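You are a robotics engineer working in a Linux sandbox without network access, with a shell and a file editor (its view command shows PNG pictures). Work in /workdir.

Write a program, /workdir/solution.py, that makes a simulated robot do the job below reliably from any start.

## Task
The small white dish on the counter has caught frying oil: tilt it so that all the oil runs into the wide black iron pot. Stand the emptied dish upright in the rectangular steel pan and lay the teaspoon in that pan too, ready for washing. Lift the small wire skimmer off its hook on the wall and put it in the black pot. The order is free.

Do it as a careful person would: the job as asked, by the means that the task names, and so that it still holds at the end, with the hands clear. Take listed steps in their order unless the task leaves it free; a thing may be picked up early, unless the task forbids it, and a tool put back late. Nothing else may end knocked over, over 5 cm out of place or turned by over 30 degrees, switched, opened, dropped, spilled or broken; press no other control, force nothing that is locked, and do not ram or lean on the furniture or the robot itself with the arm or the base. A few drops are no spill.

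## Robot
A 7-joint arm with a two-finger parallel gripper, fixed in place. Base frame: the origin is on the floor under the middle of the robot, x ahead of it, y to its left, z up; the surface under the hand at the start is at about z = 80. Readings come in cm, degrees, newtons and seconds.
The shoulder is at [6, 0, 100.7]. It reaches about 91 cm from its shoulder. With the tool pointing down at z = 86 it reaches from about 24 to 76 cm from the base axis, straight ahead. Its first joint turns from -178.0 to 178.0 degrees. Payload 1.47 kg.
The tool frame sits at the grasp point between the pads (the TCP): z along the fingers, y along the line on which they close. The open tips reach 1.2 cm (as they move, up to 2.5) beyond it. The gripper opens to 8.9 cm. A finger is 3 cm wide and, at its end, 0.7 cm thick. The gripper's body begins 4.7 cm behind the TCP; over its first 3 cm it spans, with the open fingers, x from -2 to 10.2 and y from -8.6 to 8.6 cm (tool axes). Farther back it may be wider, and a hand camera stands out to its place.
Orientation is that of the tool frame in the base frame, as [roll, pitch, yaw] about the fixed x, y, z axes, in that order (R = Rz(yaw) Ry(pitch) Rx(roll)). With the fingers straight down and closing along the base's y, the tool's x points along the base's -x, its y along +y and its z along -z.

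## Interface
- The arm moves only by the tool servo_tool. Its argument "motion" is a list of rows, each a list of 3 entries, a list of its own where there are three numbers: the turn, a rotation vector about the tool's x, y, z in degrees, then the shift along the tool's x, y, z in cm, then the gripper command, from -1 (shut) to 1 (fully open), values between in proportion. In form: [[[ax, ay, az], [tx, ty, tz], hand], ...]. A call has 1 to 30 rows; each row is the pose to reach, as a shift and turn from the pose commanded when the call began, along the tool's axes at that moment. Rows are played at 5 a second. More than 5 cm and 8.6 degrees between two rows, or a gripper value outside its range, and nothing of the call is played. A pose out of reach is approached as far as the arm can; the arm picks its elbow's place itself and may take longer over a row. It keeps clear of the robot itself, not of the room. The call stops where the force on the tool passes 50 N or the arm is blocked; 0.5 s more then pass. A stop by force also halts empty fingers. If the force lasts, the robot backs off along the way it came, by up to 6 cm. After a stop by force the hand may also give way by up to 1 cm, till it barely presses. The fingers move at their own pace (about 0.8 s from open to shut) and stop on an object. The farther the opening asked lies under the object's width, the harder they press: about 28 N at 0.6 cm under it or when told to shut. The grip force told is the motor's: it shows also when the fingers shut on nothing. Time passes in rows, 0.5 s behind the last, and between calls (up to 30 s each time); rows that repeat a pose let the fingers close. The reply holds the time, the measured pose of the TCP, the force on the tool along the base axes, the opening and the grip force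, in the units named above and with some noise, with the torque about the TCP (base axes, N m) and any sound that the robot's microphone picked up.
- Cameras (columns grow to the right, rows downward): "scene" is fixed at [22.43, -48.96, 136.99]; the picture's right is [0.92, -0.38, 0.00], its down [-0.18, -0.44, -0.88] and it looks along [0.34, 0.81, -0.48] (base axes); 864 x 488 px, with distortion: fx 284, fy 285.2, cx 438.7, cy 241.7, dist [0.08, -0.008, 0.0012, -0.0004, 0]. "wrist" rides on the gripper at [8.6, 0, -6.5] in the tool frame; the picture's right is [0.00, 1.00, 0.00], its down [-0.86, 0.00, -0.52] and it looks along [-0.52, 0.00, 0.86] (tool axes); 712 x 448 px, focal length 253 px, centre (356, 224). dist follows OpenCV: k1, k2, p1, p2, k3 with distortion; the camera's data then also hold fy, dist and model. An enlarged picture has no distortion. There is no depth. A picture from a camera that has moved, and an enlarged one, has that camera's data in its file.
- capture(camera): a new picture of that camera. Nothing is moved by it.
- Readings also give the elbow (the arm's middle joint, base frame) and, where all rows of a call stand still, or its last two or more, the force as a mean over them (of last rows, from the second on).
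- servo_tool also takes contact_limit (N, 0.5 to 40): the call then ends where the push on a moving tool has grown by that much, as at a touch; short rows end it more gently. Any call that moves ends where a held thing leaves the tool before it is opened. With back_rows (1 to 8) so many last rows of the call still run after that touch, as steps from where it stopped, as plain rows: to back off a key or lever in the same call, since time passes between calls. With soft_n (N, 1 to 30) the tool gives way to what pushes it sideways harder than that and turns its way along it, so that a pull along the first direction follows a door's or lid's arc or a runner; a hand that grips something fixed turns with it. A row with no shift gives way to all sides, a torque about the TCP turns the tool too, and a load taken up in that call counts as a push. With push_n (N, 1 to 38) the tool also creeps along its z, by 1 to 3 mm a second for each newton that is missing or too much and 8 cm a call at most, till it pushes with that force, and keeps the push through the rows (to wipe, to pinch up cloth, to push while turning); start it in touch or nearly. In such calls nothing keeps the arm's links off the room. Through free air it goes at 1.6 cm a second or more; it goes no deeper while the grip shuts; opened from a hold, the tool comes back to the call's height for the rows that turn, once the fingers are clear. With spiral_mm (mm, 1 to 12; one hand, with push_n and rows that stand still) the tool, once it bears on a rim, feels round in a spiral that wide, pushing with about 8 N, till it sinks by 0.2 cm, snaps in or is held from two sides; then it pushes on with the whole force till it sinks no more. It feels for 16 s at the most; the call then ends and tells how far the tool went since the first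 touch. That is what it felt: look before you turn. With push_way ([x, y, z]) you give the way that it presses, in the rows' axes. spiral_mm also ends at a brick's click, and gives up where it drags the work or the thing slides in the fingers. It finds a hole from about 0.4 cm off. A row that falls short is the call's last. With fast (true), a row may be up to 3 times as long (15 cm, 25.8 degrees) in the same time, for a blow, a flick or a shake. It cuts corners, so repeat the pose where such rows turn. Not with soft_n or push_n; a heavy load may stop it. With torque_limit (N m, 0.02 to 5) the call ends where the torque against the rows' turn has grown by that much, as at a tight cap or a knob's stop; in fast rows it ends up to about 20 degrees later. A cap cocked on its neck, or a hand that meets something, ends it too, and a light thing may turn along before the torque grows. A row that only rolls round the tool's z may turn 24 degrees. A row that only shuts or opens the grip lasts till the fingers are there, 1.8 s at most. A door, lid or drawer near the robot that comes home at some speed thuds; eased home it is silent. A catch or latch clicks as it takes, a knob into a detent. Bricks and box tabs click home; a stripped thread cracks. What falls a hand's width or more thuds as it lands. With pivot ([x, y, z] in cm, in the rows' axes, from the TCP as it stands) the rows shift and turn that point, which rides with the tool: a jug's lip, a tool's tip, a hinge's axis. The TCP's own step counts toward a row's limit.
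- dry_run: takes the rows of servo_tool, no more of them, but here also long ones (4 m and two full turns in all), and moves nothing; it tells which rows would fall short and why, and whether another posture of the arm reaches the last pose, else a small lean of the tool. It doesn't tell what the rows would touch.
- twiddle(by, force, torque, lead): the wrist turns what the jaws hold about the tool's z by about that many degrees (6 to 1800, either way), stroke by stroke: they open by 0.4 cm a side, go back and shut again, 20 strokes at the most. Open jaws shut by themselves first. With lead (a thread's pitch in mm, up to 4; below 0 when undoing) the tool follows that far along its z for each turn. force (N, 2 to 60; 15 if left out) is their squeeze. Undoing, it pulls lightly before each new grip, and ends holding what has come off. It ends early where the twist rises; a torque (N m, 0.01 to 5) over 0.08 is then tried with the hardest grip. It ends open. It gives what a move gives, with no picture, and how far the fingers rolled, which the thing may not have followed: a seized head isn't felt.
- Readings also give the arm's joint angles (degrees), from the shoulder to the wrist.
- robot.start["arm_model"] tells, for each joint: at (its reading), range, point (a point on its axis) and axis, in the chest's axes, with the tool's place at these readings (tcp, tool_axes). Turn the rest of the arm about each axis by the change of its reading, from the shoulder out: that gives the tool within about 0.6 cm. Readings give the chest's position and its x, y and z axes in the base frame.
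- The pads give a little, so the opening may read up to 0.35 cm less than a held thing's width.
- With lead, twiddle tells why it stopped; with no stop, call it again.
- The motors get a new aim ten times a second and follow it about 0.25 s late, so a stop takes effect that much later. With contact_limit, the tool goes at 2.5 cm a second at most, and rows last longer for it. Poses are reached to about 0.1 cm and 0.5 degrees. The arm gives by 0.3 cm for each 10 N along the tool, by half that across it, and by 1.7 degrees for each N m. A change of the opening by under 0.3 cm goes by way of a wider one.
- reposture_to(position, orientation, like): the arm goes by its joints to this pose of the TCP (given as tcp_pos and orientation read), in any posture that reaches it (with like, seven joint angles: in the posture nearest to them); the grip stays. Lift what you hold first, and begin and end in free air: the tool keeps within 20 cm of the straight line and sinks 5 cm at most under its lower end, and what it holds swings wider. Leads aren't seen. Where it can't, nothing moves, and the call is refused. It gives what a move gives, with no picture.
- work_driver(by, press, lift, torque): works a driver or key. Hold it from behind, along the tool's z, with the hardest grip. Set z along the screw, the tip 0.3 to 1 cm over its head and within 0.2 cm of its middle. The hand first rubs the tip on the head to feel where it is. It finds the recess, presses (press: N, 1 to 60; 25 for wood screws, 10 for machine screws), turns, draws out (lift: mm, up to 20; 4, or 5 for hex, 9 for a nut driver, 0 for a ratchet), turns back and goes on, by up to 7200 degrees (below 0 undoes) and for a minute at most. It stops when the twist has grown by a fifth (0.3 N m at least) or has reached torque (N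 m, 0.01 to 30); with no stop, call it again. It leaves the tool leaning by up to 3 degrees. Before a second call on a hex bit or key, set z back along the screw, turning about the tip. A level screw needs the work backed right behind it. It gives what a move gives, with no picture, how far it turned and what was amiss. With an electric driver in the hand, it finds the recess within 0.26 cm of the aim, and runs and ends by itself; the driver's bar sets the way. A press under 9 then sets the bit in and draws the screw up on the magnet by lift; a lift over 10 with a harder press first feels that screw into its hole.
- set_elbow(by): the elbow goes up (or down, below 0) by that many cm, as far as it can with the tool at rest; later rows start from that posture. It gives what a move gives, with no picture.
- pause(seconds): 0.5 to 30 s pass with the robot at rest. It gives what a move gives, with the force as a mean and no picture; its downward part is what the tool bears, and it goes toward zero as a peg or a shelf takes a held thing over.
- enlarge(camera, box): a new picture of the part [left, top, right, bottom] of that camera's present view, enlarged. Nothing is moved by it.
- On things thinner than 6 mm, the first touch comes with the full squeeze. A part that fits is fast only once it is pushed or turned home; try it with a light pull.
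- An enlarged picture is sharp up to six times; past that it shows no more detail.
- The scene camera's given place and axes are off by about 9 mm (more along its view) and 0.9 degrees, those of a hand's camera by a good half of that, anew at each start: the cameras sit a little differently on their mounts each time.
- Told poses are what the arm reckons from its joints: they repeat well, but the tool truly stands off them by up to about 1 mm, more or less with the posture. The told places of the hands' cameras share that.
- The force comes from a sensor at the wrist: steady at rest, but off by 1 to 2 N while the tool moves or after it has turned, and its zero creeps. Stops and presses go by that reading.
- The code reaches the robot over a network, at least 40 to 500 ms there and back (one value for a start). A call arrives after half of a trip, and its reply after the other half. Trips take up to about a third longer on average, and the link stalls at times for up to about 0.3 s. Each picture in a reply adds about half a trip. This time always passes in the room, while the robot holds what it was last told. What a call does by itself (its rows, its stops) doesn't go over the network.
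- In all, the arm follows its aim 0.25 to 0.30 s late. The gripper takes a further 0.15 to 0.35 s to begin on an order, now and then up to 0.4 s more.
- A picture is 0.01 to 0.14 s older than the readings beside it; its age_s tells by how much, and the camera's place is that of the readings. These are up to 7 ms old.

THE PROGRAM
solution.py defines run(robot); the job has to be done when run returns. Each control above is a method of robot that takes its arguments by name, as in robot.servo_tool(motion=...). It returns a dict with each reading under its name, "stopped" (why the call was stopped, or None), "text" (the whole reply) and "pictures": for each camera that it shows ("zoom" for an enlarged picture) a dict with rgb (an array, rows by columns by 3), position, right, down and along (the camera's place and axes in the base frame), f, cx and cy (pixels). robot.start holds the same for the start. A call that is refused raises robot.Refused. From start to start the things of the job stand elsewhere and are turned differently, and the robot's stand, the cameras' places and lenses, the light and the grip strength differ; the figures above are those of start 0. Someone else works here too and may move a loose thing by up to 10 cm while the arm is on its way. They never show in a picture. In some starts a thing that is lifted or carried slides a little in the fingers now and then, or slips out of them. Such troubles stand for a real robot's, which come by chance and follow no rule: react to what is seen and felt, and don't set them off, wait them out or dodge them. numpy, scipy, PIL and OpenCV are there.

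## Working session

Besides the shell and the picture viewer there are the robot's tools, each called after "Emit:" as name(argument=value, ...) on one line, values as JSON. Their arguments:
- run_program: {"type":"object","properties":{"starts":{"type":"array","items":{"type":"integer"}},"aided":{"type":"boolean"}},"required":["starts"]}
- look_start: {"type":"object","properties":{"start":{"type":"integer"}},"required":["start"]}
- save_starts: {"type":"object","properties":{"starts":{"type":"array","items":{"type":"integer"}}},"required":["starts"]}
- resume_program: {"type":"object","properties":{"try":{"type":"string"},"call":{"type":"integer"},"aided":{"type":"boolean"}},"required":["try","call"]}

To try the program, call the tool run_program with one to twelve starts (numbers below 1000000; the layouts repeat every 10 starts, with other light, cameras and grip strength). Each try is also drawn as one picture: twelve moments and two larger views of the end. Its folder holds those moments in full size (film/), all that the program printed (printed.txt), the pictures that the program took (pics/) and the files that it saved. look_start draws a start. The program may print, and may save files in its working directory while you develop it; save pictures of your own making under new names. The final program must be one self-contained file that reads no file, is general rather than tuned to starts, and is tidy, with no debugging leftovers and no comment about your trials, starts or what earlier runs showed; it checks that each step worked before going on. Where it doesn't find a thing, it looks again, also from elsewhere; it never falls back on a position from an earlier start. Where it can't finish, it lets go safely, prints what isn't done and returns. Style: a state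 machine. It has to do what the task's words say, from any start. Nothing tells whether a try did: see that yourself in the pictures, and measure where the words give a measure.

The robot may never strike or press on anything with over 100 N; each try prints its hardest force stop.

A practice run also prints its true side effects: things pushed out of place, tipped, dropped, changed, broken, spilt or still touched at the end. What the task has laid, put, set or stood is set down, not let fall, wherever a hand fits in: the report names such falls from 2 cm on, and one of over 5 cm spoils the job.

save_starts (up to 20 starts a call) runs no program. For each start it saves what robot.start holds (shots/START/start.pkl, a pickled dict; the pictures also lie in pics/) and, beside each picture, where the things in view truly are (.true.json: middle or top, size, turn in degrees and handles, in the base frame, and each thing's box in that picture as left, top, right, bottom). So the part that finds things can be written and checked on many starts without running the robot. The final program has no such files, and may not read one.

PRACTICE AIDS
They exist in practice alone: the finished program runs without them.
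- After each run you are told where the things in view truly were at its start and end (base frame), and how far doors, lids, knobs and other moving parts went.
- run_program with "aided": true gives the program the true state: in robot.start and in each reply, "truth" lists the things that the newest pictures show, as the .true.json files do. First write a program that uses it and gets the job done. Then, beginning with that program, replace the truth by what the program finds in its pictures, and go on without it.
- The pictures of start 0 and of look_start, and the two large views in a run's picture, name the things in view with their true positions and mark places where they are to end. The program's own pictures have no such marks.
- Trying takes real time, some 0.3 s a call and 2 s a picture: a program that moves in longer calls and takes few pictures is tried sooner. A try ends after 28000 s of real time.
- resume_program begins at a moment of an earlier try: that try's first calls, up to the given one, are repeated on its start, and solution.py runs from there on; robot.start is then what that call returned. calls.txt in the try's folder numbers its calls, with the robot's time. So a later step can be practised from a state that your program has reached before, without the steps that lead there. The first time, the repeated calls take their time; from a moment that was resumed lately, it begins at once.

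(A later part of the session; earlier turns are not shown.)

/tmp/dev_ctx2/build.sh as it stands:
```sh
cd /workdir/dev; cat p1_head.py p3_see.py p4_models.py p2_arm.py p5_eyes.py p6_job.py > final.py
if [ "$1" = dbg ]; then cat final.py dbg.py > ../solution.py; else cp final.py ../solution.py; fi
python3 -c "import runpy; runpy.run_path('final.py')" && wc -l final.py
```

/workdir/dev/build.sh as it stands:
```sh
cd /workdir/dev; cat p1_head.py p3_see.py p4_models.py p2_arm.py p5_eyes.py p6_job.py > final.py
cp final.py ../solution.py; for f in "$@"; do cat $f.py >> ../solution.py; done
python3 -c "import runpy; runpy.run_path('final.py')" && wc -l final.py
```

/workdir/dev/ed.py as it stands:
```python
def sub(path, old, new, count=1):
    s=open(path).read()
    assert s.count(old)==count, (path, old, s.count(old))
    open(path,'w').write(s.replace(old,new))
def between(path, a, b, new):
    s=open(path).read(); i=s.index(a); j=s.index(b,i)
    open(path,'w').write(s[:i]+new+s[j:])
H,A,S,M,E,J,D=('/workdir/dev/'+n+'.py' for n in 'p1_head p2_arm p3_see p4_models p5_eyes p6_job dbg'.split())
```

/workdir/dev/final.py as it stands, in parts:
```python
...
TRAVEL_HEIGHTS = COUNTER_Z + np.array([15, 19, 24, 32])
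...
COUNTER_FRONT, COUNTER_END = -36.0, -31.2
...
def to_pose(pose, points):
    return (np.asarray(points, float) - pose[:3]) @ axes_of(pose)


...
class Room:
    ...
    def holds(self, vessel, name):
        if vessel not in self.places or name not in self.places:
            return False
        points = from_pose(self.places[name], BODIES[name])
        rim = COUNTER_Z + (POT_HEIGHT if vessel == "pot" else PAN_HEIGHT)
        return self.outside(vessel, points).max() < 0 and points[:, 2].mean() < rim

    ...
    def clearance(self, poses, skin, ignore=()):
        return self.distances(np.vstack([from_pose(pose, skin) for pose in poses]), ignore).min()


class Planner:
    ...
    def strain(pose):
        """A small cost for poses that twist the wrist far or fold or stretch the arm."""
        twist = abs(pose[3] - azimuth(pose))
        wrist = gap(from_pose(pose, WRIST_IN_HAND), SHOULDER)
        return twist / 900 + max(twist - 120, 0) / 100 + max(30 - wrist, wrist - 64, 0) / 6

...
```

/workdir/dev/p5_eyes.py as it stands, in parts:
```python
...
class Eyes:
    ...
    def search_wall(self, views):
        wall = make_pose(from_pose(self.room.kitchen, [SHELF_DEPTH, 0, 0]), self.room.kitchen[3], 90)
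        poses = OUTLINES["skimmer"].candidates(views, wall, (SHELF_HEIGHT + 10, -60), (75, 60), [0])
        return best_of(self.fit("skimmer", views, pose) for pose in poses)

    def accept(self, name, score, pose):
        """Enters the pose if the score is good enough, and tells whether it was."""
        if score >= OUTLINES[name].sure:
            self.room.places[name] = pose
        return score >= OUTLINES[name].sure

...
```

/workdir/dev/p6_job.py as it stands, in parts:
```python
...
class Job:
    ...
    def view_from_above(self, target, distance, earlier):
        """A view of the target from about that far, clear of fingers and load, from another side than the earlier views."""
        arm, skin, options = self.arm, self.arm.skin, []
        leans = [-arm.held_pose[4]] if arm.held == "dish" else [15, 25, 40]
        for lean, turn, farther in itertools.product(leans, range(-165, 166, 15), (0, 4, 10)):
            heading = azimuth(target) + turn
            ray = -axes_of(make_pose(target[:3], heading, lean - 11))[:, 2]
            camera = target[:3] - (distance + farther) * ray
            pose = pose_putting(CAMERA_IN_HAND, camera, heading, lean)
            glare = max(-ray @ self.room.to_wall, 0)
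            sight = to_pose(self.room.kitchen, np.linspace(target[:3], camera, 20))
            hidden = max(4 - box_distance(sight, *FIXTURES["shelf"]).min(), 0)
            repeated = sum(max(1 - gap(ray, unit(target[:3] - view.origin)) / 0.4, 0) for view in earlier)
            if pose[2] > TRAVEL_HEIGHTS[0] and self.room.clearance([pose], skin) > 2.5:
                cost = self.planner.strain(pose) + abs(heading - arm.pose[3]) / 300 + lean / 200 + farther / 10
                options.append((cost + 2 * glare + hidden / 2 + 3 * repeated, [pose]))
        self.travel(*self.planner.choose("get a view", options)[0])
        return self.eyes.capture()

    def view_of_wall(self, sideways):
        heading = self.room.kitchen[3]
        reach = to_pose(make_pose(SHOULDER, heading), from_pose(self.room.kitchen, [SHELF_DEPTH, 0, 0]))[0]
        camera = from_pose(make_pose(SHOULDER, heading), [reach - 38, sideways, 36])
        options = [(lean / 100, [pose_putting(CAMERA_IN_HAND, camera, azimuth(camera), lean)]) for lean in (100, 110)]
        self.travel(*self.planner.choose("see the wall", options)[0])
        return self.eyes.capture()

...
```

```bash
cd /workdir; sed -n 150,240p dev/p6_job.py; cat dev/p2_arm.py
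```

```text
        return State.POUR

    def pour(self):
        """Tilts the dish slowly about its lip, low over the middle of the pot, and lets it drain."""
        pot = self.look_at("pot")
        level = -self.arm.held_pose[4]
        side = np.sign(level)
        lip = from_pose(self.arm.held_pose, [side * DISH_RADIUS, 0, DISH_HEIGHT])
        skin, options = self.arm.skin, []
        for turn, height, most in itertools.product(range(-165, 166, 15), (9, 11, 13, 15), (105, 90)):
            heading = azimuth(pot) + turn
            target = pot[:3] + height * UP - 2 * side * direction(heading)
            route = [pose_putting(lip, target + max(2 - tilt / 22, 0) * UP, heading, level - side * tilt)
                     for tilt in range(0, most + 1, 15)]
            clear = self.room.clearance(route, skin)
            if clear > 1.5:
                strain = self.planner.strain(route[0]) + self.planner.strain(route[-1])
                cost = height / 10 - most / 30 + abs(heading - self.arm.pose[3]) / 600 - min(clear, 3) / 5
                options.append((cost + strain, [shifted(route[0], 4 * UP), *route]))
        outer, *route = self.approach("pour", options)
        self.check_unmoved("pot")
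        self.way_out = [route[0], outer]
        self.arm.move(*route[1:], turn_rate=18)
        self.arm.wait(6)
        self.arm.move(*route[::-1], outer)
        self.way_out = []
        if self.eyes.sees_oil(self.eyes.capture(), self.arm.load_pose):
            raise StepFailed("there is still oil in the dish")
        self.poured = True
        return State.PLACE_DISH

    def place_dish(self):
        self.look_at("pan")
        return self.set_down(self.dish_targets(), "pan")

    def pick_spoon(self):
        self.pick_up_lying("spoon", (0.3, -2, -4), self.spoon_targets())
        return State.PLACE_SPOON

    def place_spoon(self):
        self.look_at("pan")
        return self.set_down(self.spoon_targets(), "pan")

    def pick_skimmer(self):
        self.pick_up_lying("skimmer", (1.5, 3.5, 5.5), self.skimmer_targets())
        return State.PLACE_SKIMMER

    def unhook_skimmer(self):
        """Takes the rod just above the basket, lifts the loop over the hook's tip and draws it off."""
        arm, skimmer = self.arm, self.room.places["skimmer"]
        heading, skin = azimuth(skimmer), hand_skin(4.4)
        self.go_home()
        lift, pull = 1.8 * UP, -4.5 * self.room.to_wall
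        options = []
        for lean in (90, 98, 106):
            grasp = pose_putting(-UP, skimmer[:3] + UP, heading, lean)
            shifts = -19 * direction(heading), -7 * direction(heading), 0, lift, lift + pull
            options.append((lean / 100, [shifted(grasp, shift) for shift in shifts]))
        far, _, grasp, _, _ = self.approach("take the skimmer", options, skin, ["skimmer"])
        self.check_unmoved("skimmer")
        grasp = shifted(grasp, self.room.places["skimmer"][:3] - skimmer[:3])
        arm.set_opening(4.4)
        if arm.feel(grasp, force=5):
            raise StepFailed("the fingers met something beside the skimmer")
        arm.grip("skimmer", self.room.places["skimmer"])
        del self.room.places["skimmer"]
        for more in (0, 0.5, 1):
            arm.feel(shifted(grasp, lift + more * UP), force=5)
            if not arm.feel(shifted(arm.pose, pull), force=4):
                break
        else:
            arm.feel(shifted(grasp, lift), force=5)
            arm.feel(grasp, force=5)
            arm.set_opening(4.4)
            raise StepFailed("the skimmer does not come off its hook")
        arm.move(make_pose(far[:3] - 4 * UP, heading, 45))
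        self.way_out = []
        return State.PLACE_SKIMMER

    def place_skimmer(self):
        self.look_at("pot")
        return self.set_down(self.skimmer_targets(), "pot")

    def inspect(self):
        """A last look at all that should be done by now."""
        self.inspected = True
        self.go_home()
        for name in filter(self.is_done, DESTINATIONS):
            place = self.look_at(name)
            if name == "dish" and self.eyes.sees_oil(self.eyes.capture(), place):
                self.poured = False
# ---------------------------------------------------------------- the arm

class Kinematics:
    """The arm's joints, to foresee the postures it takes along a route."""

    def __init__(self, start):
        model, chest = start["arm_model"], np.array(start["chest position"])
        self.reference = np.array(model["at"])
        self.low, self.high = np.array(model["range"]).T
        self.points = np.array(model["point"]) + chest
        self.axes = unit(np.array(model["axis"]))
        self.tcp = np.array(model["tcp"]) + chest
        self.hand = np.array(model["tool_axes"]).T * HAND_TO_TOOL

    def forward(self, joints):
        """TCP, the hand's axes, each joint's point, and the Jacobian, in which 30 cm count as a radian."""
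        turns = Rotation.from_rotvec(self.axes * (joints - self.reference)[:, None], degrees=True).as_matrix()
        rotation, shift, points, axes = np.eye(3), np.zeros(3), [], []
        for point, axis, turn in zip(self.points, self.axes, turns):
            points.append(rotation @ point + shift)
            axes.append(rotation @ axis)
            shift = shift + rotation @ (point - turn @ point)
            rotation = rotation @ turn
        tcp = rotation @ self.tcp + shift
        return tcp, rotation @ self.hand, np.array(points), np.hstack([np.cross(axes, tcp - points) / 30, axes]).T

    def solve(self, joints, pose, rounds=12):
        """The joints that reach the pose with the least change, or None."""
        wanted = axes_of(pose)
        for _ in range(rounds):
            tcp, hand, _, jacobian = self.forward(joints)
            error = np.r_[(pose[:3] - tcp) / 30, Rotation.from_matrix(wanted @ hand.T).as_rotvec()]
            if np.linalg.norm(error) < 0.003:
                return joints
            step = np.degrees(jacobian.T @ np.linalg.solve(jacobian @ jacobian.T + 1e-4 * np.eye(6), error))
            joints = joints + step * min(1, 12 / np.abs(step).max())
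        return None

    def slack(self, joints):
        """Degrees left to the nearest end of a joint."""
        return min((joints - self.low).min(), (self.high - joints).min())


class Arm:
    """Moves the hand along routes of poses and knows what it holds."""

    def __init__(self, robot):
        self.robot, self.reading = robot, robot.start
        self.pose = pose_of(self.reading["tcp_pos"], self.tool_axes * HAND_TO_TOOL)
        self.opening = FULL_OPENING
        self.held, self.held_pose, self.held_width = None, None, None

    @property
    def joints(self):
        return np.array(self.reading["joint angles"])

    @property
    def width(self):
        return self.reading["gripper_width"]

    @property
    def release_opening(self):
        return min(self.width + 1.4, FULL_OPENING)

    @property
    def tool_axes(self):
        return Rotation.from_euler("xyz", self.reading["orientation"], degrees=True).as_matrix()

    @property
    def load(self):
        """Points on the held thing in the hand's frame, as a list of no or one array."""
        return [from_pose(self.held_pose, BODIES[self.held])] if self.held else []

    @property
    def load_pose(self):
        return composed(self.pose, self.held_pose)

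    @property
    def skin(self):
        return np.vstack([hand_skin(self.width), *self.load])

    def pose_setting(self, target):
        """The pose of the hand which gives the held thing this pose."""
        return untwisted(composed(target, relative(self.held_pose, np.zeros(6))))

    def row(self, turn, shift):
        return [list(map(float, turn)), list(map(float, shift)), 2 * self.opening / FULL_OPENING - 1]

    def rows(self, poses):
        axes, rows, turn = self.tool_axes, [], np.zeros(3)
        for pose in poses:
            before, turn = turn, Rotation.from_matrix(axes.T @ axes_of(pose) * HAND_TO_TOOL).as_rotvec(degrees=True)
            if np.linalg.norm(turn - before) > 180:
                turn = turn - 360 * unit(turn)
            rows.append(self.row(turn, (pose[:3] - self.reading["tcp_pos"]) @ axes))
        return rows

    def can_follow(self, route):
        sketches = (subdivided([self.pose, *route], step, step) for step in itertools.count(4, 2))
        rows = self.rows(next(poses for poses in sketches if len(poses) <= 30))
        return "would fall short" not in self.robot.dry_run(motion=rows)

    def measured_pose(self, way):
        """The hand's pose by the readings, with its angles as near as can be to those of a pose on this way."""
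        tcp, axes = np.array(self.reading["tcp_pos"]), self.tool_axes * HAND_TO_TOOL
        near = min(way, key=lambda pose: gap(pose, tcp) + 50 * np.linalg.norm(axes_of(pose) - axes))[3:]
        fit = least_squares(lambda angles: np.append(axes_of(make_pose(tcp, *angles)) - axes, (angles - near) / 500), near)
        return make_pose(tcp, *fit.x)

    def note(self, reading):
        self.reading = reading
        if self.held and (self.width < self.held_width / 3 or "left the tool" in (reading["stopped"] or "")):
            lost, self.held = self.held, None
            raise Slipped(lost)

    def take_home_posture(self, heading):
        """Elbow up and wrist in the middle of its range. The hand has to be empty and high in free air."""
        home = home_pose(heading)
        self.note(self.robot.reposture_to(position=home[:3].tolist(), orientation=[180, 0, float(heading)],
                                          like=[float(heading), -22, 0, 96, 0, 106, 0]))
        self.pose = untwisted(self.measured_pose([self.pose, home]))
        if steps_between(self.pose, home, 0.5, 2) > 1:
            raise StepFailed("the arm did not reach its home posture")

    def raise_elbow(self):
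        """Brings the joints back from their ends, with the hand at rest."""
        with contextlib.suppress(self.robot.Refused):
            self.note(self.robot.set_elbow(by=20))

    def play(self, poses, **options):
        """One call. Returns whether it ran to its end."""
        self.reading = self.robot.servo_tool(motion=self.rows(poses), **options)
        finished = not self.reading["stopped"] and "out of reach" not in self.reading["text"]
        self.pose = poses[-1] if finished else self.measured_pose(subdivided([self.pose, *poses], 1, 1))
        self.note(self.reading)
        return finished

    def move(self, *route, speed=18.0, turn_rate=38.0):
        """Follows the route, easing in and out, at up to that many cm and degrees a second."""
        route = np.array([self.pose, *route])
        lengths = [steps_between(a, b, speed / 5, turn_rate / 5) + 1e-6 for a, b in itertools.pairwise(route)]
        marks = np.r_[0, np.cumsum(lengths)]
        calls = int(np.ceil(marks[-1] / 26))
        for call in range(calls):
            count = int(np.ceil(marks[-1] / calls)) + 3
            pace = np.minimum(np.minimum(np.arange(count) + 1, count - np.arange(count)), 4)
            times = (call + np.cumsum(pace) / pace.sum()) * marks[-1] / calls
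            if not self.play(np.column_stack([np.interp(times, marks, part) for part in route.T])):
                raise StepFailed(f"a move was cut short ({self.reading['stopped'] or 'out of reach'})")

    def feel(self, pose, speed=2.5, force=3.0):
        """Goes straight to the pose but stops at a touch. Returns whether there was one."""
        poses = subdivided([self.pose, pose], speed / 5, 2)
        return not all(self.play(poses[first:first + 30], contact_limit=force) for first in range(0, len(poses), 30))

    def wait(self, seconds):
        self.note(self.robot.pause(seconds=seconds))

    def set_opening(self, opening):
        self.held = None
        if opening != self.opening:
            self.opening = opening
            self.note(self.robot.servo_tool(motion=[self.row(np.zeros(3), np.zeros(3))]))

    def grip(self, name, place):
        """Shuts the fingers on the thing at that place, and checks the width at which they stop."""
        opening, (least, most) = self.opening, GRIP_WIDTHS[name]
        self.set_opening(0.0)
        width = self.width
        if not least <= width <= most:
            self.set_opening(opening)
            raise StepFailed(f"the fingers shut to {width} cm, which is no good hold on the {name}")
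        self.held, self.held_pose, self.held_width = name, relative(self.pose, place), width


# ---------------------------------------------------------------- keeping clear

class Room:
    """Where the kitchen's furniture and the loose things were last seen."""

    def __init__(self):
        self.kitchen = None
        self.places = {}
        self.fallen = set()  # things that may lie anyhow, and have not been set down properly

    @property
    def to_wall(self):
        return direction(self.kitchen[3])

    def outside(self, vessel, points):
        """How far points lie outside the rim of the pot or the pan, seen from above."""
        flat = to_pose(self.places[vessel], points)[..., :2]
        if vessel == "pot":
            return np.linalg.norm(flat, axis=-1) - POT_RADIUS
        return box_distance(flat, PAN_CORNER - PAN_HALF, PAN_HALF - PAN_CORNER) - PAN_CORNER

    def holds(self, vessel, name):
        if vessel not in self.places or name not in self.places:
            return False
        points = from_pose(self.places[name], BODIES[name])
        rim = COUNTER_Z + (POT_HEIGHT if vessel == "pot" else PAN_HEIGHT)
        return self.outside(vessel, points).max() < 0 and points[:, 2].mean() < rim

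    def floor_under(self, point):
        if box_distance(to_pose(self.kitchen, point), (0, 0, SHELF_HEIGHT - 1), (99, SHELF_LENGTH, 99)) < 0:
            return COUNTER_Z + SHELF_HEIGHT
        return COUNTER_Z + VESSEL_FLOOR * any(self.outside(vessel, point) < 0 for vessel in {"pot", "pan"} & set(self.places))

    def lying_under(self, pose):
        return make_pose([*pose[:2], self.floor_under(pose[:3])], pose[3])

    def distances_from(self, name, points):
        local = to_pose(self.places[name], points)
        if name == "pot":
            return wall_distance(self.outside(name, points), local[:, 2], -3.5, -0.5, 0, POT_HEIGHT)
        if name == "pan":
            return wall_distance(self.outside(name, points), local[:, 2], -2.6, -PAN_FLANGE, 0, PAN_HEIGHT)
        if name in ("spoon", "skimmer"):
            return box_distance(local, BODIES[name].min(axis=0), BODIES[name].max(axis=0))
        top = (DISH_RADIUS, DISH_HEIGHT) if name == "dish" else (TIMER_RADIUS, TIMER_HEIGHT)
        return box_distance(np.column_stack([np.hypot(local[:, 0], local[:, 1]), local[:, 2]]), (-9, -5), top)

    def distances(self, points, ignore=()):
        """Each point's distance from the nearest obstacle. Finger tips may come close to the counter."""
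        local = to_pose(self.kitchen, points)
        low, high = local.min(axis=0) - 10, local.max(axis=0) + 10
        found = [box_distance(local, *box) for box in FIXTURES.values() if (box[0] < high).all() and (low < box[1]).all()]
        found += [self.distances_from(name, points) for name in self.places if name not in ignore]
        return np.min([local[:, 2] + 1.5, *found], axis=0)

    def clearance(self, poses, skin, ignore=()):
        return self.distances(np.vstack([from_pose(pose, skin) for pose in poses]), ignore).min()


class Planner:
    """Picks routes that the arm can follow without touching anything."""

    def __init__(self, arm, room):
        self.arm, self.room, self.kinematics = arm, room, Kinematics(arm.robot.start)

    @staticmethod
    def strain(pose):
        """A small cost for poses that twist the wrist far or fold or stretch the arm."""
        twist = abs(pose[3] - azimuth(pose))
        wrist = gap(from_pose(pose, WRIST_IN_HAND), SHOULDER)
        return twist / 900 + max(twist - 120, 0) / 100 + max(30 - wrist, wrist - 64, 0) / 6

    def descents(self, cost, route, skin, ignore, enough):
        """Options to enter the route from above or, to get under the shelf, from the room's side."""
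        inner = self.room.clearance([route[0], *subdivided(route, 3, 9)], skin, ignore)
        for back in (0, 6, 12) if inner > 0.2 else ():
            outer = shifted(route[0], back * (0.3 * UP - self.room.to_wall))
            clear = min(inner, self.room.clearance(subdivided([route[0], outer, shifted(outer, 9 * UP)], 3, 9), skin, ignore))
            yield cost + self.strain(route[-1]) - min(clear, enough) + back / 100, [outer, *route]
            if clear >= min(inner, enough):
                break

    def way_to(self, pose, skin, ignore=()):
        """Up to the lowest travel height that is clear, across, and down to the pose."""
        start = self.arm.pose
        for height in TRAVEL_HEIGHTS:
            across = [at_height(start, max(start[2], height)), at_height(pose, max(pose[2], height))]
            if self.room.clearance([across[0], *subdivided(across, 3, 9)], skin, ignore) > 2.4:
                break
        return [*across, pose]

    def touches(self, route, skin, ignore):
        margin = min(0.2, self.room.clearance([self.arm.pose], skin, ignore) - 0.1)
        return self.room.clearance(subdivided(route, 2, 5), skin, ignore) < margin

    def effort(self, route):
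        """A cost for swinging joints fast, near their ends or in line; endless where the arm's links can't follow."""
        joints, skin = self.arm.joints, self.arm.skin[::4]
        least_slack = min(6, self.kinematics.slack(joints) - 0.5)
        effort = 0.0
        for pose in subdivided([self.arm.pose, *route], 2.5, 7):
            before, joints = joints, self.kinematics.solve(joints, pose)
            if joints is None or self.kinematics.slack(joints) < least_slack:
                return np.inf
            _, _, points, jacobian = self.kinematics.forward(joints)
            elbow, wrist, hand = points[3], points[4], from_pose(pose, skin)
            if (self.room.distances(np.vstack([np.linspace(elbow, wrist, 8), from_pose(pose, WRIST_IN_HAND)])).min() < 8
                    or segment_distance(hand, SHOULDER - 30 * UP, SHOULDER).min() < 9
                    or segment_distance(hand, SHOULDER, elbow).min() < 9):
                return np.inf
            swing, agility = np.abs(joints - before).max(), np.linalg.svd(jacobian, compute_uv=False).min()
            effort = max(effort, (swing - 14) / 30, (20 - self.kinematics.slack(joints)) / 30, 1 - agility / 0.2)
        return effort

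    def choose(self, purpose, options, skin=None, ignore=()):
        """Of (cost, route) options, the cheapest that works: the way to its start, and the route.

        The skin is what has to stay clear along the route itself, if that is not the hand as it is now.
        """
        travelling = self.arm.skin
        rated = []
        for cost, route in sorted(options, key=lambda option: option[0])[:120]:
            if len(rated) >= 12 or sum(total < cost for total, _, _ in rated) >= 3:
                break
            way = self.way_to(route[0], travelling, ignore)
            if not (self.touches([self.arm.pose, *way], travelling, ignore)
                    or self.touches(route, travelling if skin is None else skin, ignore)):
                total = cost + self.effort([*way, *route])
                rated += [(total, way, route)] if total < np.inf else []
        for _, way, route in sorted(rated, key=lambda option: option[0]):
            if self.arm.can_follow([*way, *route]):
                return way, route
        raise StepFailed(f"there is no clear way to {purpose}")
```

```bash
cd /workdir; cat dev/p5_eyes.py; awk 'length>128 {print FILENAME": "FNR": "$0}' dev/p[1-6]*.py
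```

```text
# ---------------------------------------------------------------- finding things

def best_of(rated):
    return max(rated, key=lambda entry: entry[0], default=(0.0, None))


class Eyes:
    """Finds things in the hand camera's pictures and enters their places in the room."""

    def __init__(self, arm, room):
        self.arm, self.room = arm, room
        self.mount = np.zeros(6)
        self.missed_at = collections.defaultdict(list)

    def view_of(self, reply):
        clouds = finger_skins(self.arm.width) + self.arm.load
        return View(reply["pictures"]["wrist"], self.mount, [from_pose(self.arm.pose, cloud) for cloud in clouds])

    def capture(self):
        return self.view_of(self.arm.robot.capture(camera="wrist"))

    def calibrate(self, views):
        """Gauges the camera's mount and returns the views corrected for it."""
        self.mount = camera_mount(views)
        return [dataclasses.replace(view, mount=self.mount) for view in views]

    def find_kitchen(self, views):
        shelf, kitchen = OUTLINES["shelf"], OUTLINES["kitchen"]
        poses = shelf.candidates(views, make_pose(COUNTER_Z * UP), (0, -70), (90, 70), shelf.turns)
        score, pose = best_of(kitchen.refine(views, pose, (0, 1, 3)) for pose in poses)
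        if score < kitchen.sure:
            raise StepFailed("the shelf and the counter's edges are not to be seen")
        self.room.kitchen = pose

    def find_timer(self, views):
        """The timer is no part of the job, but it stands tall enough to be in the way. Its top is a red disc."""
        steps = np.arange(COUNTER_FRONT, SHELF_DEPTH, 0.4), np.arange(COUNTER_END, SHELF_LENGTH, 0.4), TIMER_HEIGHT
        grid = from_pose(self.room.kitchen, np.dstack(np.meshgrid(*steps)))
        disc = cv2.getStructuringElement(cv2.MORPH_ELLIPSE, (15, 15)).astype(float)
        for view in views:
            colours = sampled(view.rgb, view.project(grid)).astype(float)
            red = colours[..., 0] > np.maximum(1.7 * colours[..., 1:].max(axis=2), 70)
            cover = cv2.filter2D(red.astype(float), -1, disc / disc.sum())
            if cover.max() > 0.8 and view.origin[2] > COUNTER_Z + 20:
                top = grid[np.unravel_index(cv2.blur(cover, (5, 5)).argmax(), cover.shape)]
                self.room.places["timer"] = make_pose(top - TIMER_HEIGHT * UP)

    def suited(self, views, point):
        """The views made ready for a thing at this point: coarser from close by, and with the shelf in front."""
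        under_shelf = point[2] < COUNTER_Z + SHELF_HEIGHT - 2
        shelf = [from_pose(self.room.kitchen, BODIES["shelf"])] if under_shelf else []
        return [dataclasses.replace(view, blockers=view.blockers + shelf, scale=0.5 if gap(view.origin, point) < 17 else 1.0)
                for view in views]

    def may_be_askew(self, name):
        return name == "skimmer" or (name == "spoon" and name in self.room.fallen)

    def fit(self, name, views, pose):
        """Refines a pose in the ways in which the thing is free to lie, as far as the views can tell them."""
        if is_hanging(pose):
            return OUTLINES[name].refine(views, pose, (0, 1, 2))
        free = (0, 1) if name in ("dish", "pot") else (0, 1, 3)
        if self.may_be_askew(name):
            free += (2, 4) if len(views) > 1 else ()
        elif name in BODIES:
            pose = self.room.lying_under(pose)
        score, pose = OUTLINES[name].refine(views, pose, free)
        return score * (box_distance(to_pose(self.room.kitchen, pose[:3])[:2], *WORK_AREA) < 0), pose

    def candidates(self, name, views, height, near, count):
        """Likely level poses that high over the counter, within a hand's length of that point or anywhere."""
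        low, high = (0, 0) if height > SHELF_HEIGHT else WORK_AREA[0], WORK_AREA[1]
        if near is not None:
            middle = to_pose(self.room.kitchen, near[:3])[:2]
            low, high = np.clip([middle - 15, middle + 15], low, high)
        return OUTLINES[name].candidates(views, shifted(self.room.kitchen, height * UP), low, high, OUTLINES[name].turns, count)

    def search(self, name, views, near=None):
        """The best score and pose of the thing, near that point or anywhere."""
        middle = self.room.kitchen if near is None else near
        ready = self.suited(views, at_height(middle, COUNTER_Z))
        poses = self.candidates(name, ready, 0, near, 30)
        if name in BODIES:
            poses = [pose for pose in poses if self.room.clearance([pose], BODIES[name], BODIES) > -0.7]
        rated = [self.fit(name, ready, pose) for pose in poses[:8]]
        for height in (2, 7, SHELF_HEIGHT + 2) if self.may_be_askew(name) and len(views) > 1 else ():
            ready = self.suited(views, at_height(middle, COUNTER_Z + height))
            rated += [self.fit(name, ready, OUTLINES[name].tilted(ready, view, pose))
                      for view in ready for pose in self.candidates(name, [view], height, near, 6)]
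        return best_of(rated)

    def search_wall(self, views):
        wall = make_pose(from_pose(self.room.kitchen, [SHELF_DEPTH, 0, 0]), self.room.kitchen[3], 90)
        poses = OUTLINES["skimmer"].candidates(views, wall, (SHELF_HEIGHT + 10, -60), (75, 60), [0])
        return best_of(self.fit("skimmer", views, pose) for pose in poses)

    def accept(self, name, score, pose):
        """Enters the pose if the score is good enough, and tells whether it was."""
        if score >= OUTLINES[name].sure:
            self.room.places[name] = pose
        return score >= OUTLINES[name].sure

    def locate(self, name, views, last):
        """The score and pose of the thing, at its last place if it is surely there, or else nearby."""
        score, pose = self.fit(name, self.suited(views, last), last)
        if (score < OUTLINES[name].sure or len(views) > 1) and not is_hanging(last):
            rival_score, rival = self.search(name, views, last)
            if rival_score > max(score + 0.05, OUTLINES[name].sure):
                return rival_score, rival
        return score, pose

    def share_shown(self, name, view, least_angle):
        """How much of the thing's least visible part the view should show; 0 if it looks too flatly or from afar."""
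        place, outline = self.room.places.get(name), OUTLINES[name]
        if place is None:
            return 0
        sight = to_pose(place, view.origin) - outline.points.mean(axis=0)
        if np.linalg.norm(sight) > 55 or unit(sight)[2] < np.sin(np.radians(least_angle)):
            return 0
        return outline.support(self.suited([view], place), place)[1][:-1].min()

    def review(self, view, names):
        """Follows those of the things that the view shows well."""
        self.find_timer([view])
        for name in names:
            if self.share_shown(name, view, least_angle=35) > 0.45:
                self.accept(name, *self.locate(name, [view], self.room.places[name]))

    def misses(self, name, view):
        """Whether the view shows that the thing is no longer at its place. If it is, the place is refined.

        The test is milder where the thing has been missed before and then found again.
        """
        share = self.share_shown(name, view, least_angle=17)
        if share < 0.33:
            return False
        place = self.room.places[name]
        score, pose = self.locate(name, [view], place)
        across_sight = np.linalg.norm(np.cross(pose[:3] - place[:3], unit(view.origin - place[:3])))
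        leeway = 1 + 0.5 * sum(gap(place, earlier) < 1.5 for earlier in self.missed_at[name])
        if score * leeway < min(share, 0.55) * OUTLINES[name].sure or across_sight > 0.9 * leeway:
            self.missed_at[name].append(place)
            return True
        self.room.places[name] = pose
        return False

    def dish_has_sunk(self):
        """Whether the held dish's rim is seen lower in the fingers than where they took it."""
        dish, view = self.arm.load_pose, self.capture()
        views = self.suited([dataclasses.replace(view, blockers=view.blockers[:2])], dish)
        score, seen = best_of(OUTLINES["dish"].refine(views, shifted(dish, -drop * UP), (0, 1, 2)) for drop in (0, 0.7, 1.4))
        edge_on = unit(view.origin - dish[:3] - DISH_HEIGHT * UP)[2] < 0.2
        return not edge_on and score > OUTLINES["dish"].sure and seen[2] < dish[2] - 0.7

    @staticmethod
    def sees_oil(view, dish):
        """Whether the dish's bottom is in sight and much more yellow than its rim."""
        def yellowness(points):
            red, green, blue = sampled(view.rgb, view.project(from_pose(dish, points[None])))[0].T + 5.0
            return np.median(1 - 2 * blue / (red + green))

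        bottom = np.vstack([circle(radius, 24) for radius in (0.5, 1, 1.5)]) + UP
        looks_in = unit(to_pose(dish, view.origin))[2] > 0.7
        return looks_in and yellowness(bottom) - yellowness(circle(4, 48) + 2.9 * UP) > 0.12


dev/p3_see.py: 179:         xs, ys = (first + cell * np.arange(-reach, int((last - first) / cell) + reach + 1, 0.5) for first, last in zip(low, high))
dev/p6_job.py: 414:         return any(self.eyes.accept("skimmer", *self.eyes.search_wall([self.view_of_wall(sideways)])) for sideways in (0, 10, -10))
dev/p6_job.py: 479:         landmarks = [other for other in self.room.places if other == vessel or (other == "dish" and self.room.holds(vessel, other))]
```

```bash
cd /workdir/dev; sed -n 168,200p p3_see.py; python3 - <<'EOF'
from ed import *
sub(J, '''            if pose[2] > TRAVEL_HEIGHTS[0] and self.room.clearance([pose], skin) > 2.5:
                cost = self.planner.strain(pose) + abs(heading - arm.pose[3]) / 300 + lean / 200 + farther / 10
                options.append((cost + 2 * glare + hidden / 2 + 3 * repeated, [pose]))
''', '''            load_near_edge = max(COUNTER_FRONT + 12 - to_pose(self.room.kitchen, pose[:3])[0], 0) if arm.held else 0
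            if pose[2] > TRAVEL_HEIGHTS[0] and self.room.clearance([pose], skin) > 2.5:
                cost = self.planner.strain(pose) + abs(heading - arm.pose[3]) / 300 + lean / 200 + farther / 10
                options.append((cost + 2 * glare + hidden / 2 + 3 * repeated + load_near_edge / 12, [pose]))
''')
sub(J, '''        return any(self.eyes.accept("skimmer", *self.eyes.search_wall([self.view_of_wall(sideways)])) for sideways in (0, 10, -10))
''', '''        views = (self.view_of_wall(sideways) for sideways in (0, 10, -10))
        return any(self.eyes.accept("skimmer", *self.eyes.search_wall([view])) for view in views)
''')
sub(J, '''        landmarks = [other for other in self.room.places if other == vessel or (other == "dish" and self.room.holds(vessel, other))]
''', '''        landmarks = [vessel, "dish"] if self.room.holds(vessel, "dish") else [vessel] if vessel else []
''')
EOF
```

```text
        """Of the heights and leans that look much like this level pose in the source view, the best in all views."""
        head = self.weights[0] @ self.points
        spot = from_pose(pose, head)
        ray = unit(source.origin - spot)
        axes = unit(direction(pose[3]) + np.outer(np.linspace(-0.64, 0.64, 17), ray))
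        return max((pose_putting(head, spot + rise * ray, bearing(axis), np.degrees(np.arcsin(axis[2])))
                    for rise in np.linspace(-3, 3, 13) for axis in axes), key=functools.partial(self.score, views))

    def candidates(self, views, plane, low, high, turns, count=8):
        """The likeliest poses with the thing's foot on a rectangle of the plane, at one of these turns."""
        cell, reach = self.spacing, int(self.radius / self.spacing) + 2
        xs, ys = (first + cell * np.arange(-reach, int((last - first) / cell) + reach + 1, 0.5) for first, last in zip(low, high))
        grid = from_pose(plane, np.dstack(np.meshgrid(xs, ys, np.median(self.points[:, 2]))))
        field, visible = 0, 0
        for view in views:
            pixels = view.project(grid)
            clear = sampled(view.clear, pixels).astype(np.float32)[..., None]
            field += edge_field(sampled(view.rgb, pixels, cv2.BORDER_REPLICATE)) * clear
            visible += clear
        layers = cv2.split(cv2.pyrDown(field / np.maximum(visible, len(views) / 2)))
        maps = []
        for turn in turns:
            turned = axes_of(make_pose(UP, turn))[:2]
            columns, rows = np.round(turned @ self.points.T / cell).astype(int) + reach
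            support = []
            for weights in self.weights:
                stamps = np.zeros((2 * reach + 1, 2 * reach + 1, 3), np.float32)
                np.add.at(stamps, (rows, columns), self.wanted(self.tangents @ turned.T) * weights[:, None])
                support.append(sum(cv2.matchTemplate(layer, stamp, cv2.TM_CCORR)
                                   for layer, stamp in zip(layers, cv2.split(stamps)) if stamp.any()))
            maps.append(self.rating(support))
        best, best_turn = np.max(maps, axis=0), np.argmax(maps, axis=0)
        peaks = np.argwhere((best == cv2.dilate(best, np.ones((5, 5)))) & (best > 0.02))
```

```bash
cd /workdir/dev; python3 - <<'EOF'
from ed import *
sub(J, '''        landmarks = [vessel, "dish"] if self.room.holds(vessel, "dish") else [vessel] if vessel else []
''', '''        landmarks = [vessel] if vessel else []
        if self.room.holds(vessel, "dish"):
            landmarks.append("dish")
''')
sub(S, '''        xs, ys = (first + cell * np.arange(-reach, int((last - first) / cell) + reach + 1, 0.5) for first, last in zip(low, high))
''', '''        xs, ys = (first + cell * np.arange(-reach, int((last - first) / cell) + reach + 1, 0.5)
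                  for first, last in zip(low, high))
''')
EOF
cd ..; bash dev/build.sh; awk 'length>128' solution.py; python3 -m pyflakes solution.py 2>&1 | head; md5sum solution.py
```

```text
1473 final.py
python3.13: No module named pyflakes
1de28cc8a1ca95394cac4a5dcb41a481  solution.py
```

Emit:
run_program(starts=[110,111,112,113,114,115,116,117,118,119])

```text
start 110: the program ran to its end; ended at 292 s after 149 calls; force stops 0; side effects: none; picture: runs/020_start110/film.png
truly, at the start (base frame, cm): dip dish middle [47.0, 20.0, 81.5], turned -90.0 degrees; iron pot middle [60.5, 2.5, 84.8], turned 0.0 degrees; steel pan middle [41.8, 39.0, 82.0], turned -25.0 degrees; teaspoon middle [31.8, 12.1, 80.7], turned -10.0 degrees; small skimmer middle [84.1, 25.0, 130.6], turned -90.0 degrees; dial middle [32.0, -6.0, 84.8], turned to 0.0 degrees (shut 0.0, open 355.0); kitchen timer middle [32.0, -6.0, 81.7], turned -90.0 degrees
truly, at the end (base frame, cm): dip dish middle [47.4, 36.4, 81.9], turned 13.0 degrees; iron pot middle [60.5, 2.5, 84.8], turned 0.0 degrees; steel pan middle [41.8, 39.0, 82.0], turned -25.0 degrees; teaspoon middle [38.2, 40.8, 81.1], turned 11.0 degrees; small skimmer middle [61.0, 3.0, 84.8], turned -74.0 degrees; dial middle [32.0, -6.0, 84.8], turned to 0.0 degrees (shut 0.0, open 355.0); kitchen timer middle [32.0, -6.0, 81.7], turned -90.0 degrees
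truly, parts that move: dial turns from 0 (shut) to 355 (open) degrees: 0 at the start, 0 to 0 on the way, 0 at the end; left fryer power button slides from 0 (shut) to 4 (open) mm: -0 at the start, -0 to -0 on the way, -0 at the end
The job is done.

start 111: the program ran to its end; ended at 314 s after 146 calls; force stops 0; side effects: none; picture: runs/020_start111/film.png
truly, at the start (base frame, cm): dip dish middle [35.3, -0.8, 81.5], turned 5.0 degrees; iron pot middle [62.2, -4.7, 84.8], turned 156.0 degrees; steel pan middle [51.8, 31.2, 82.0], turned 90.0 degrees; teaspoon middle [26.0, 21.9, 80.7], turned -70.0 degrees; small skimmer middle [84.1, 15.0, 130.6], turned -90.0 degrees; dial middle [32.0, -16.0, 84.8], turned to 0.0 degrees (shut 0.0, open 355.0)
truly, at the end (base frame, cm): dip dish middle [51.8, 26.0, 81.9], turned -143.0 degrees; iron pot middle [62.2, -4.7, 84.8], turned 156.0 degrees; steel pan middle [51.8, 31.2, 82.0], turned 90.0 degrees; teaspoon middle [51.0, 35.2, 81.1], turned -120.0 degrees; small skimmer middle [62.9, -4.6, 84.8], turned -89.0 degrees; dial middle [32.0, -16.0, 84.8], turned to 0.0 degrees (shut 0.0, open 355.0); kitchen timer middle [32.0, -16.0, 81.7], turned -90.0 degrees
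truly, parts that move: dial turns from 0 (shut) to 355 (open) degrees: 0 at the start, 0 to 0 on the way, 0 at the end
The job is done.

start 112: the program ran to its end; ended at 306 s after 149 calls; force stops 0; side effects: none; picture: runs/020_start112/film.png
truly, at the start (base frame, cm): dip dish middle [27.2, 7.3, 81.5], turned -126.0 degrees; iron pot middle [60.5, -2.5, 84.8], turned 0.0 degrees; steel pan middle [48.9, 37.6, 82.0], turned -13.0 degrees; teaspoon middle [28.2, 21.7, 80.7], turned 107.0 degrees; small skimmer middle [84.1, 20.0, 130.6], turned -90.0 degrees; dial middle [32.0, -11.0, 84.8], turned to 0.0 degrees (shut 0.0, open 355.0); kitchen timer middle [32.0, -11.0, 81.7], turned -90.0 degrees
truly, at the end (base frame, cm): dip dish middle [43.8, 39.1, 81.9], turned 95.0 degrees; iron pot middle [60.5, -2.5, 84.8], turned 0.0 degrees; steel pan middle [48.9, 37.6, 82.0], turned -13.0 degrees; teaspoon middle [52.5, 36.9, 81.1], turned 125.0 degrees; small skimmer middle [61.2, -2.4, 84.8], turned -89.0 degrees; dial middle [32.0, -11.0, 84.8], turned to 0.0 degrees (shut 0.0, open 355.0); kitchen timer middle [32.0, -11.0, 81.7], turned -90.0 degrees
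truly, parts that move: dial turns from 0 (shut) to 355 (open) degrees: 0 at the start, 0 to 0 on the way, 0 at the end
The job is done.

start 113: the program ran to its end; ended at 336 s after 171 calls; force stops 0; side effects: none; picture: runs/020_start113/film.png
truly, at the start (base frame, cm): dip dish middle [47.0, 5.0, 81.5], turned -90.0 degrees; iron pot middle [60.5, -12.5, 84.8], turned 0.0 degrees; steel pan middle [37.6, 24.6, 82.0], turned -1.0 degrees; teaspoon middle [28.4, -3.9, 80.7], turned 20.0 degrees; small skimmer middle [84.1, 10.0, 130.6], turned -90.0 degrees; dial middle [32.0, -21.0, 84.8], turned to 0.0 degrees (shut 0.0, open 355.0)
truly, at the end (base frame, cm): dip dish middle [42.8, 24.6, 81.9], turned 5.0 degrees; iron pot middle [60.5, -12.5, 84.8], turned 0.0 degrees; steel pan middle [37.6, 24.6, 82.0], turned -1.0 degrees; teaspoon middle [33.3, 24.9, 81.1], turned 139.0 degrees; small skimmer middle [61.1, -12.7, 84.9], turned -105.0 degrees; dial middle [32.0, -21.0, 84.8], turned to 0.0 degrees (shut 0.0, open 355.0)
truly, parts that move: dial turns from 0 (shut) to 355 (open) degrees: 0 at the start, 0 to 0 on the way, 0 at the end; left fryer power button slides from 0 (shut) to 4 (open) mm: -0 at the start, -0 to -0 on the way, -0 at the end; left fryer thermostat turns from 0 (shut) to 270 (open) degrees: 0 at the start, 0 to 0 on the way, 0 at the end
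PICK_SPOON: the spoon is not where it was
The job is done.

start 114: the program ran to its end; ended at 392 s after 185 calls; force stops 0; side effects: none; picture: runs/020_start114/film.png
truly, at the start (base frame, cm): dip dish middle [47.0, 10.0, 81.5], turned -90.0 degrees; iron pot middle [60.5, -7.5, 84.8], turned 0.0 degrees; steel pan middle [34.8, 30.2, 82.0], turned 39.0 degrees; teaspoon middle [30.2, 2.9, 80.7], turned -170.0 degrees; small skimmer middle [84.1, 15.0, 130.6], turned -90.0 degrees; dial middle [32.0, -16.0, 84.8], turned to 0.0 degrees (shut 0.0, open 355.0)
truly, at the end (base frame, cm): dip dish middle [38.7, 33.7, 81.9], turned 34.0 degrees; iron pot middle [60.5, -7.5, 84.8], turned 0.0 degrees; steel pan middle [34.8, 30.2, 82.0], turned 40.0 degrees; teaspoon middle [32.2, 27.5, 81.1], turned -177.0 degrees; small skimmer middle [61.3, -7.4, 84.8], turned -90.0 degrees; dial middle [32.0, -16.0, 84.8], turned to 0.0 degrees (shut 0.0, open 355.0); kitchen timer middle [32.0, -16.0, 81.7], turned -90.0 degrees
truly, parts that move: dial turns from 0 (shut) to 355 (open) degrees: 0 at the start, 0 to 0 on the way, 0 at the end; left fryer power button slides from 0 (shut) to 4 (open) mm: -0 at the start, -0 to -0 on the way, -0 at the end
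PLACE_SPOON: the spoon has slipped
The job is done.

start 115: the program ran to its end; ended at 308 s after 146 calls; force stops 0; side effects: none; picture: runs/020_start115/film.png
truly, at the start (base frame, cm): dip dish middle [58.7, 8.4, 81.5], turned 104.0 degrees; iron pot middle [65.5, -12.5, 84.8], turned 0.0 degrees; steel pan middle [49.5, 29.7, 82.0], turned -3.0 degrees; teaspoon middle [33.6, -7.7, 80.7], turned 79.0 degrees; small skimmer middle [89.1, 10.0, 130.6], turned -90.0 degrees
truly, at the end (base frame, cm): dip dish middle [54.7, 29.4, 81.9], turned 124.0 degrees; iron pot middle [65.5, -12.5, 84.8], turned 0.0 degrees; steel pan middle [49.5, 29.7, 82.0], turned -2.0 degrees; teaspoon middle [45.5, 30.1, 81.1], turned 142.0 degrees; small skimmer middle [66.1, -12.7, 84.9], turned -105.0 degrees; dial middle [37.0, -21.0, 84.8], turned to 0.0 degrees (shut 0.0, open 355.0)
truly, parts that move: dial turns from 0 (shut) to 355 (open) degrees: 0 at the start, 0 to 0 on the way, 0 at the end; left fryer power button slides from 0 (shut) to 4 (open) mm: -0 at the start, -0 to -0 on the way, -0 at the end; left fryer thermostat turns from 0 (shut) to 270 (open) degrees: 0 at the start, 0 to 0 on the way, 0 at the end
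The job is done.

start 116: the program ran to its end; ended at 395 s after 172 calls; force stops 0; side effects: none; picture: runs/020_start116/film.png
truly, at the start (base frame, cm): dip dish middle [40.8, -12.8, 81.5], turned 8.0 degrees; iron pot middle [41.0, -44.5, 84.8], turned -45.0 degrees; steel pan middle [51.9, 3.5, 82.0], turned 145.0 degrees; teaspoon middle [29.5, -19.7, 80.7], turned 176.0 degrees; small skimmer middle [73.6, -45.4, 130.6], turned -135.0 degrees
truly, at the end (base frame, cm): dip dish middle [57.3, -0.3, 81.9], turned 9.0 degrees; iron pot middle [41.0, -44.5, 84.8], turned -45.0 degrees; steel pan middle [51.9, 3.5, 82.0], turned 145.0 degrees; teaspoon middle [49.9, 5.3, 81.1], turned 175.0 degrees; small skimmer middle [41.6, -45.0, 84.8], turned -135.0 degrees; dial middle [14.8, -30.4, 84.8], turned to 0.0 degrees (shut 0.0, open 355.0); kitchen timer middle [14.8, -30.4, 81.7], turned -135.0 degrees
truly, parts that move: dial turns from 0 (shut) to 355 (open) degrees: 0 at the start, 0 to 0 on the way, 0 at the end; left fryer thermostat turns from 0 (shut) to 270 (open) degrees: 0 at the start, 0 to 0 on the way, 0 at the end
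PICK_SPOON: the spoon is not where it was
The job is done.

start 117: the program ran to its end; ended at 347 s after 166 calls; force stops 0; side effects: none; picture: runs/020_start117/film.png
truly, at the start (base frame, cm): dip dish middle [52.0, 5.0, 81.5], turned -90.0 degrees; iron pot middle [65.5, -12.5, 84.8], turned 0.0 degrees; steel pan middle [46.7, 23.9, 82.0], turned 0.0 degrees; teaspoon middle [34.2, -1.8, 80.7], turned 179.0 degrees; small skimmer middle [89.1, 10.0, 130.6], turned -90.0 degrees; dial middle [37.0, -21.0, 84.8], turned to 0.0 degrees (shut 0.0, open 355.0)
truly, at the end (base frame, cm): dip dish middle [41.6, 23.9, 81.9], turned 78.0 degrees; iron pot middle [65.5, -12.5, 84.8], turned 0.0 degrees; steel pan middle [46.7, 23.9, 82.0], turned 0.0 degrees; teaspoon middle [50.9, 23.9, 81.1], turned -36.0 degrees; small skimmer middle [66.4, -12.8, 85.1], turned -105.0 degrees; dial middle [37.0, -21.0, 84.8], turned to 0.0 degrees (shut 0.0, open 355.0)
truly, parts that move: dial turns from 0 (shut) to 355 (open) degrees: 0 at the start, 0 to 0 on the way, 0 at the end; left fryer power button slides from 0 (shut) to 4 (open) mm: -0 at the start, -0 to -0 on the way, -0 at the end
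PLACE_DISH: the hand met something on its way to set the dish down
The job is done.

start 118: the program ran to its end; ended at 293 s after 147 calls; force stops 0; side effects: none; picture: runs/020_start118/film.png
truly, at the start (base frame, cm): dip dish middle [47.0, 15.0, 81.5], turned -90.0 degrees; iron pot middle [60.5, -2.5, 84.8], turned 0.0 degrees; steel pan middle [35.0, 32.1, 82.0], turned -171.0 degrees; teaspoon middle [31.6, 9.8, 80.7], turned -147.0 degrees; small skimmer middle [84.1, 20.0, 130.6], turned -90.0 degrees; dial middle [32.0, -11.0, 84.8], turned to 0.0 degrees (shut 0.0, open 355.0)
truly, at the end (base frame, cm): dip dish middle [39.9, 32.9, 81.9], turned -118.0 degrees; iron pot middle [60.5, -2.5, 84.8], turned 0.0 degrees; steel pan middle [35.0, 32.1, 82.0], turned -171.0 degrees; teaspoon middle [31.6, 32.2, 81.1], turned -135.0 degrees; small skimmer middle [61.3, -2.4, 84.8], turned -89.0 degrees; dial middle [32.0, -11.0, 84.8], turned to 0.0 degrees (shut 0.0, open 355.0); kitchen timer middle [32.0, -11.0, 81.7], turned -90.0 degrees
truly, parts that move: dial turns from 0 (shut) to 355 (open) degrees: 0 at the start, 0 to 0 on the way, 0 at the end; left fryer power button slides from 0 (shut) to 4 (open) mm: -0 at the start, -0 to -0 on the way, -0 at the end
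The job is done.

start 119: the program ran to its end; ended at 273 s after 146 calls; force stops 0; side effects: none; picture: runs/020_start119/film.png
truly, at the start (base frame, cm): dip dish middle [55.9, 25.4, 81.5], turned -2.0 degrees; iron pot middle [60.5, -7.5, 84.8], turned 0.0 degrees; steel pan middle [35.7, 26.7, 82.0], turned 5.0 degrees; teaspoon middle [36.5, 8.2, 80.7], turned 60.0 degrees; small skimmer middle [84.1, 15.0, 130.6], turned -90.0 degrees; dial middle [32.0, -16.0, 84.8], turned to 0.0 degrees (shut 0.0, open 355.0)
truly, at the end (base frame, cm): dip dish middle [41.2, 27.3, 81.9], turned -130.0 degrees; iron pot middle [60.5, -7.5, 84.8], turned 0.0 degrees; steel pan middle [35.7, 26.7, 82.0], turned 5.0 degrees; teaspoon middle [32.3, 26.4, 81.1], turned 150.0 degrees; small skimmer middle [61.5, -7.4, 85.0], turned -90.0 degrees; dial middle [32.0, -16.0, 84.8], turned to 0.0 degrees (shut 0.0, open 355.0); kitchen timer middle [32.0, -16.0, 81.7], turned -90.0 degrees
truly, parts that move: dial turns from 0 (shut) to 355 (open) degrees: 0 at the start, 0 to 0 on the way, 0 at the end
The job is done.
```

```bash
cd /workdir; cat dev/pm.py; ls runs/020_start117 runs/020_start117/pics | head -70; grep -n -i "stop\|touch\|contact" runs/020_start117/calls.txt | head -20; sed -n 30,62p runs/020_start117/calls.txt | cut -c1-200
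```

```text
import sys,glob,cv2,numpy as np
sys.path.insert(0,'/workdir/dev')
from lib import show
sc=float(sys.argv[1]); nc=int(sys.argv[2]); sl=eval('np.s_[%s]'%sys.argv[3]); ims=[]
for d in sys.argv[4:]:
    fs=sorted(f for f in glob.glob(d+'/pics/*.png') if 'scene' not in f)
    for f in np.array(fs)[sl]:
        im=cv2.resize(cv2.imread(f)[...,::-1],None,fx=sc,fy=sc,interpolation=cv2.INTER_AREA)
        cv2.putText(im,d.split('start')[-1]+' '+f.split('/')[-1][:3],(3,12),0,.42,(0,255,0)); ims.append(im)
show(ims,nc)
runs/020_start117:
calls.txt
film
film.png
pics
printed.txt
solution.py

runs/020_start117/pics:
000_scene.json
000_scene.png
000_wrist.json
000_wrist.png
004_wrist.json
004_wrist.png
006_wrist.json
006_wrist.png
009_wrist.json
009_wrist.png
011_wrist.json
011_wrist.png
014_wrist.json
014_wrist.png
016_wrist.json
016_wrist.png
022_wrist.json
022_wrist.png
030_wrist.json
030_wrist.png
032_wrist.json
032_wrist.png
035_wrist.json
035_wrist.png
040_wrist.json
040_wrist.png
043_wrist.json
043_wrist.png
049_wrist.json
049_wrist.png
056_wrist.json
056_wrist.png
060_wrist.json
060_wrist.png
070_wrist.json
070_wrist.png
077_wrist.json
077_wrist.png
079_wrist.json
079_wrist.png
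086_wrist.json
086_wrist.png
092_wrist.json
092_wrist.png
096_wrist.json
096_wrist.png
099_wrist.json
099_wrist.png
106_wrist.json
106_wrist.png
109_wrist.json
109_wrist.png
111_wrist.json
111_wrist.png
119_wrist.json
119_wrist.png
125_wrist.json
125_wrist.png
127_wrist.json
127_wrist.png
134_wrist.json
30 65.8 s dry_run
31 66.0 s capture
32 71.7 s servo_tool
33 71.9 s capture
34 74.3 s dry_run
35 78.2 s servo_tool
36 79.2 s servo_tool
37 81.5 s servo_tool
38 81.8 s capture
39 86.4 s servo_tool
40 90.8 s servo_tool
41 97.5 s pause
42 101.8 s servo_tool
43 102.0 s capture
44 102.8 s dry_run
45 107.8 s servo_tool
46 108.0 s capture
47 110.8 s dry_run
48 113.2 s servo_tool
49 116.5 s servo_tool
50 118.9 s servo_tool
51 119.9 s set_elbow
52 120.3 s dry_run
53 122.7 s servo_tool
54 122.9 s capture
55 126.3 s dry_run
56 132.7 s servo_tool
57 135.6 s servo_tool
58 136.6 s servo_tool
59 136.8 s capture
60 139.8 s servo_tool
61 140.1 s capture
62 142.3 s servo_tool
```

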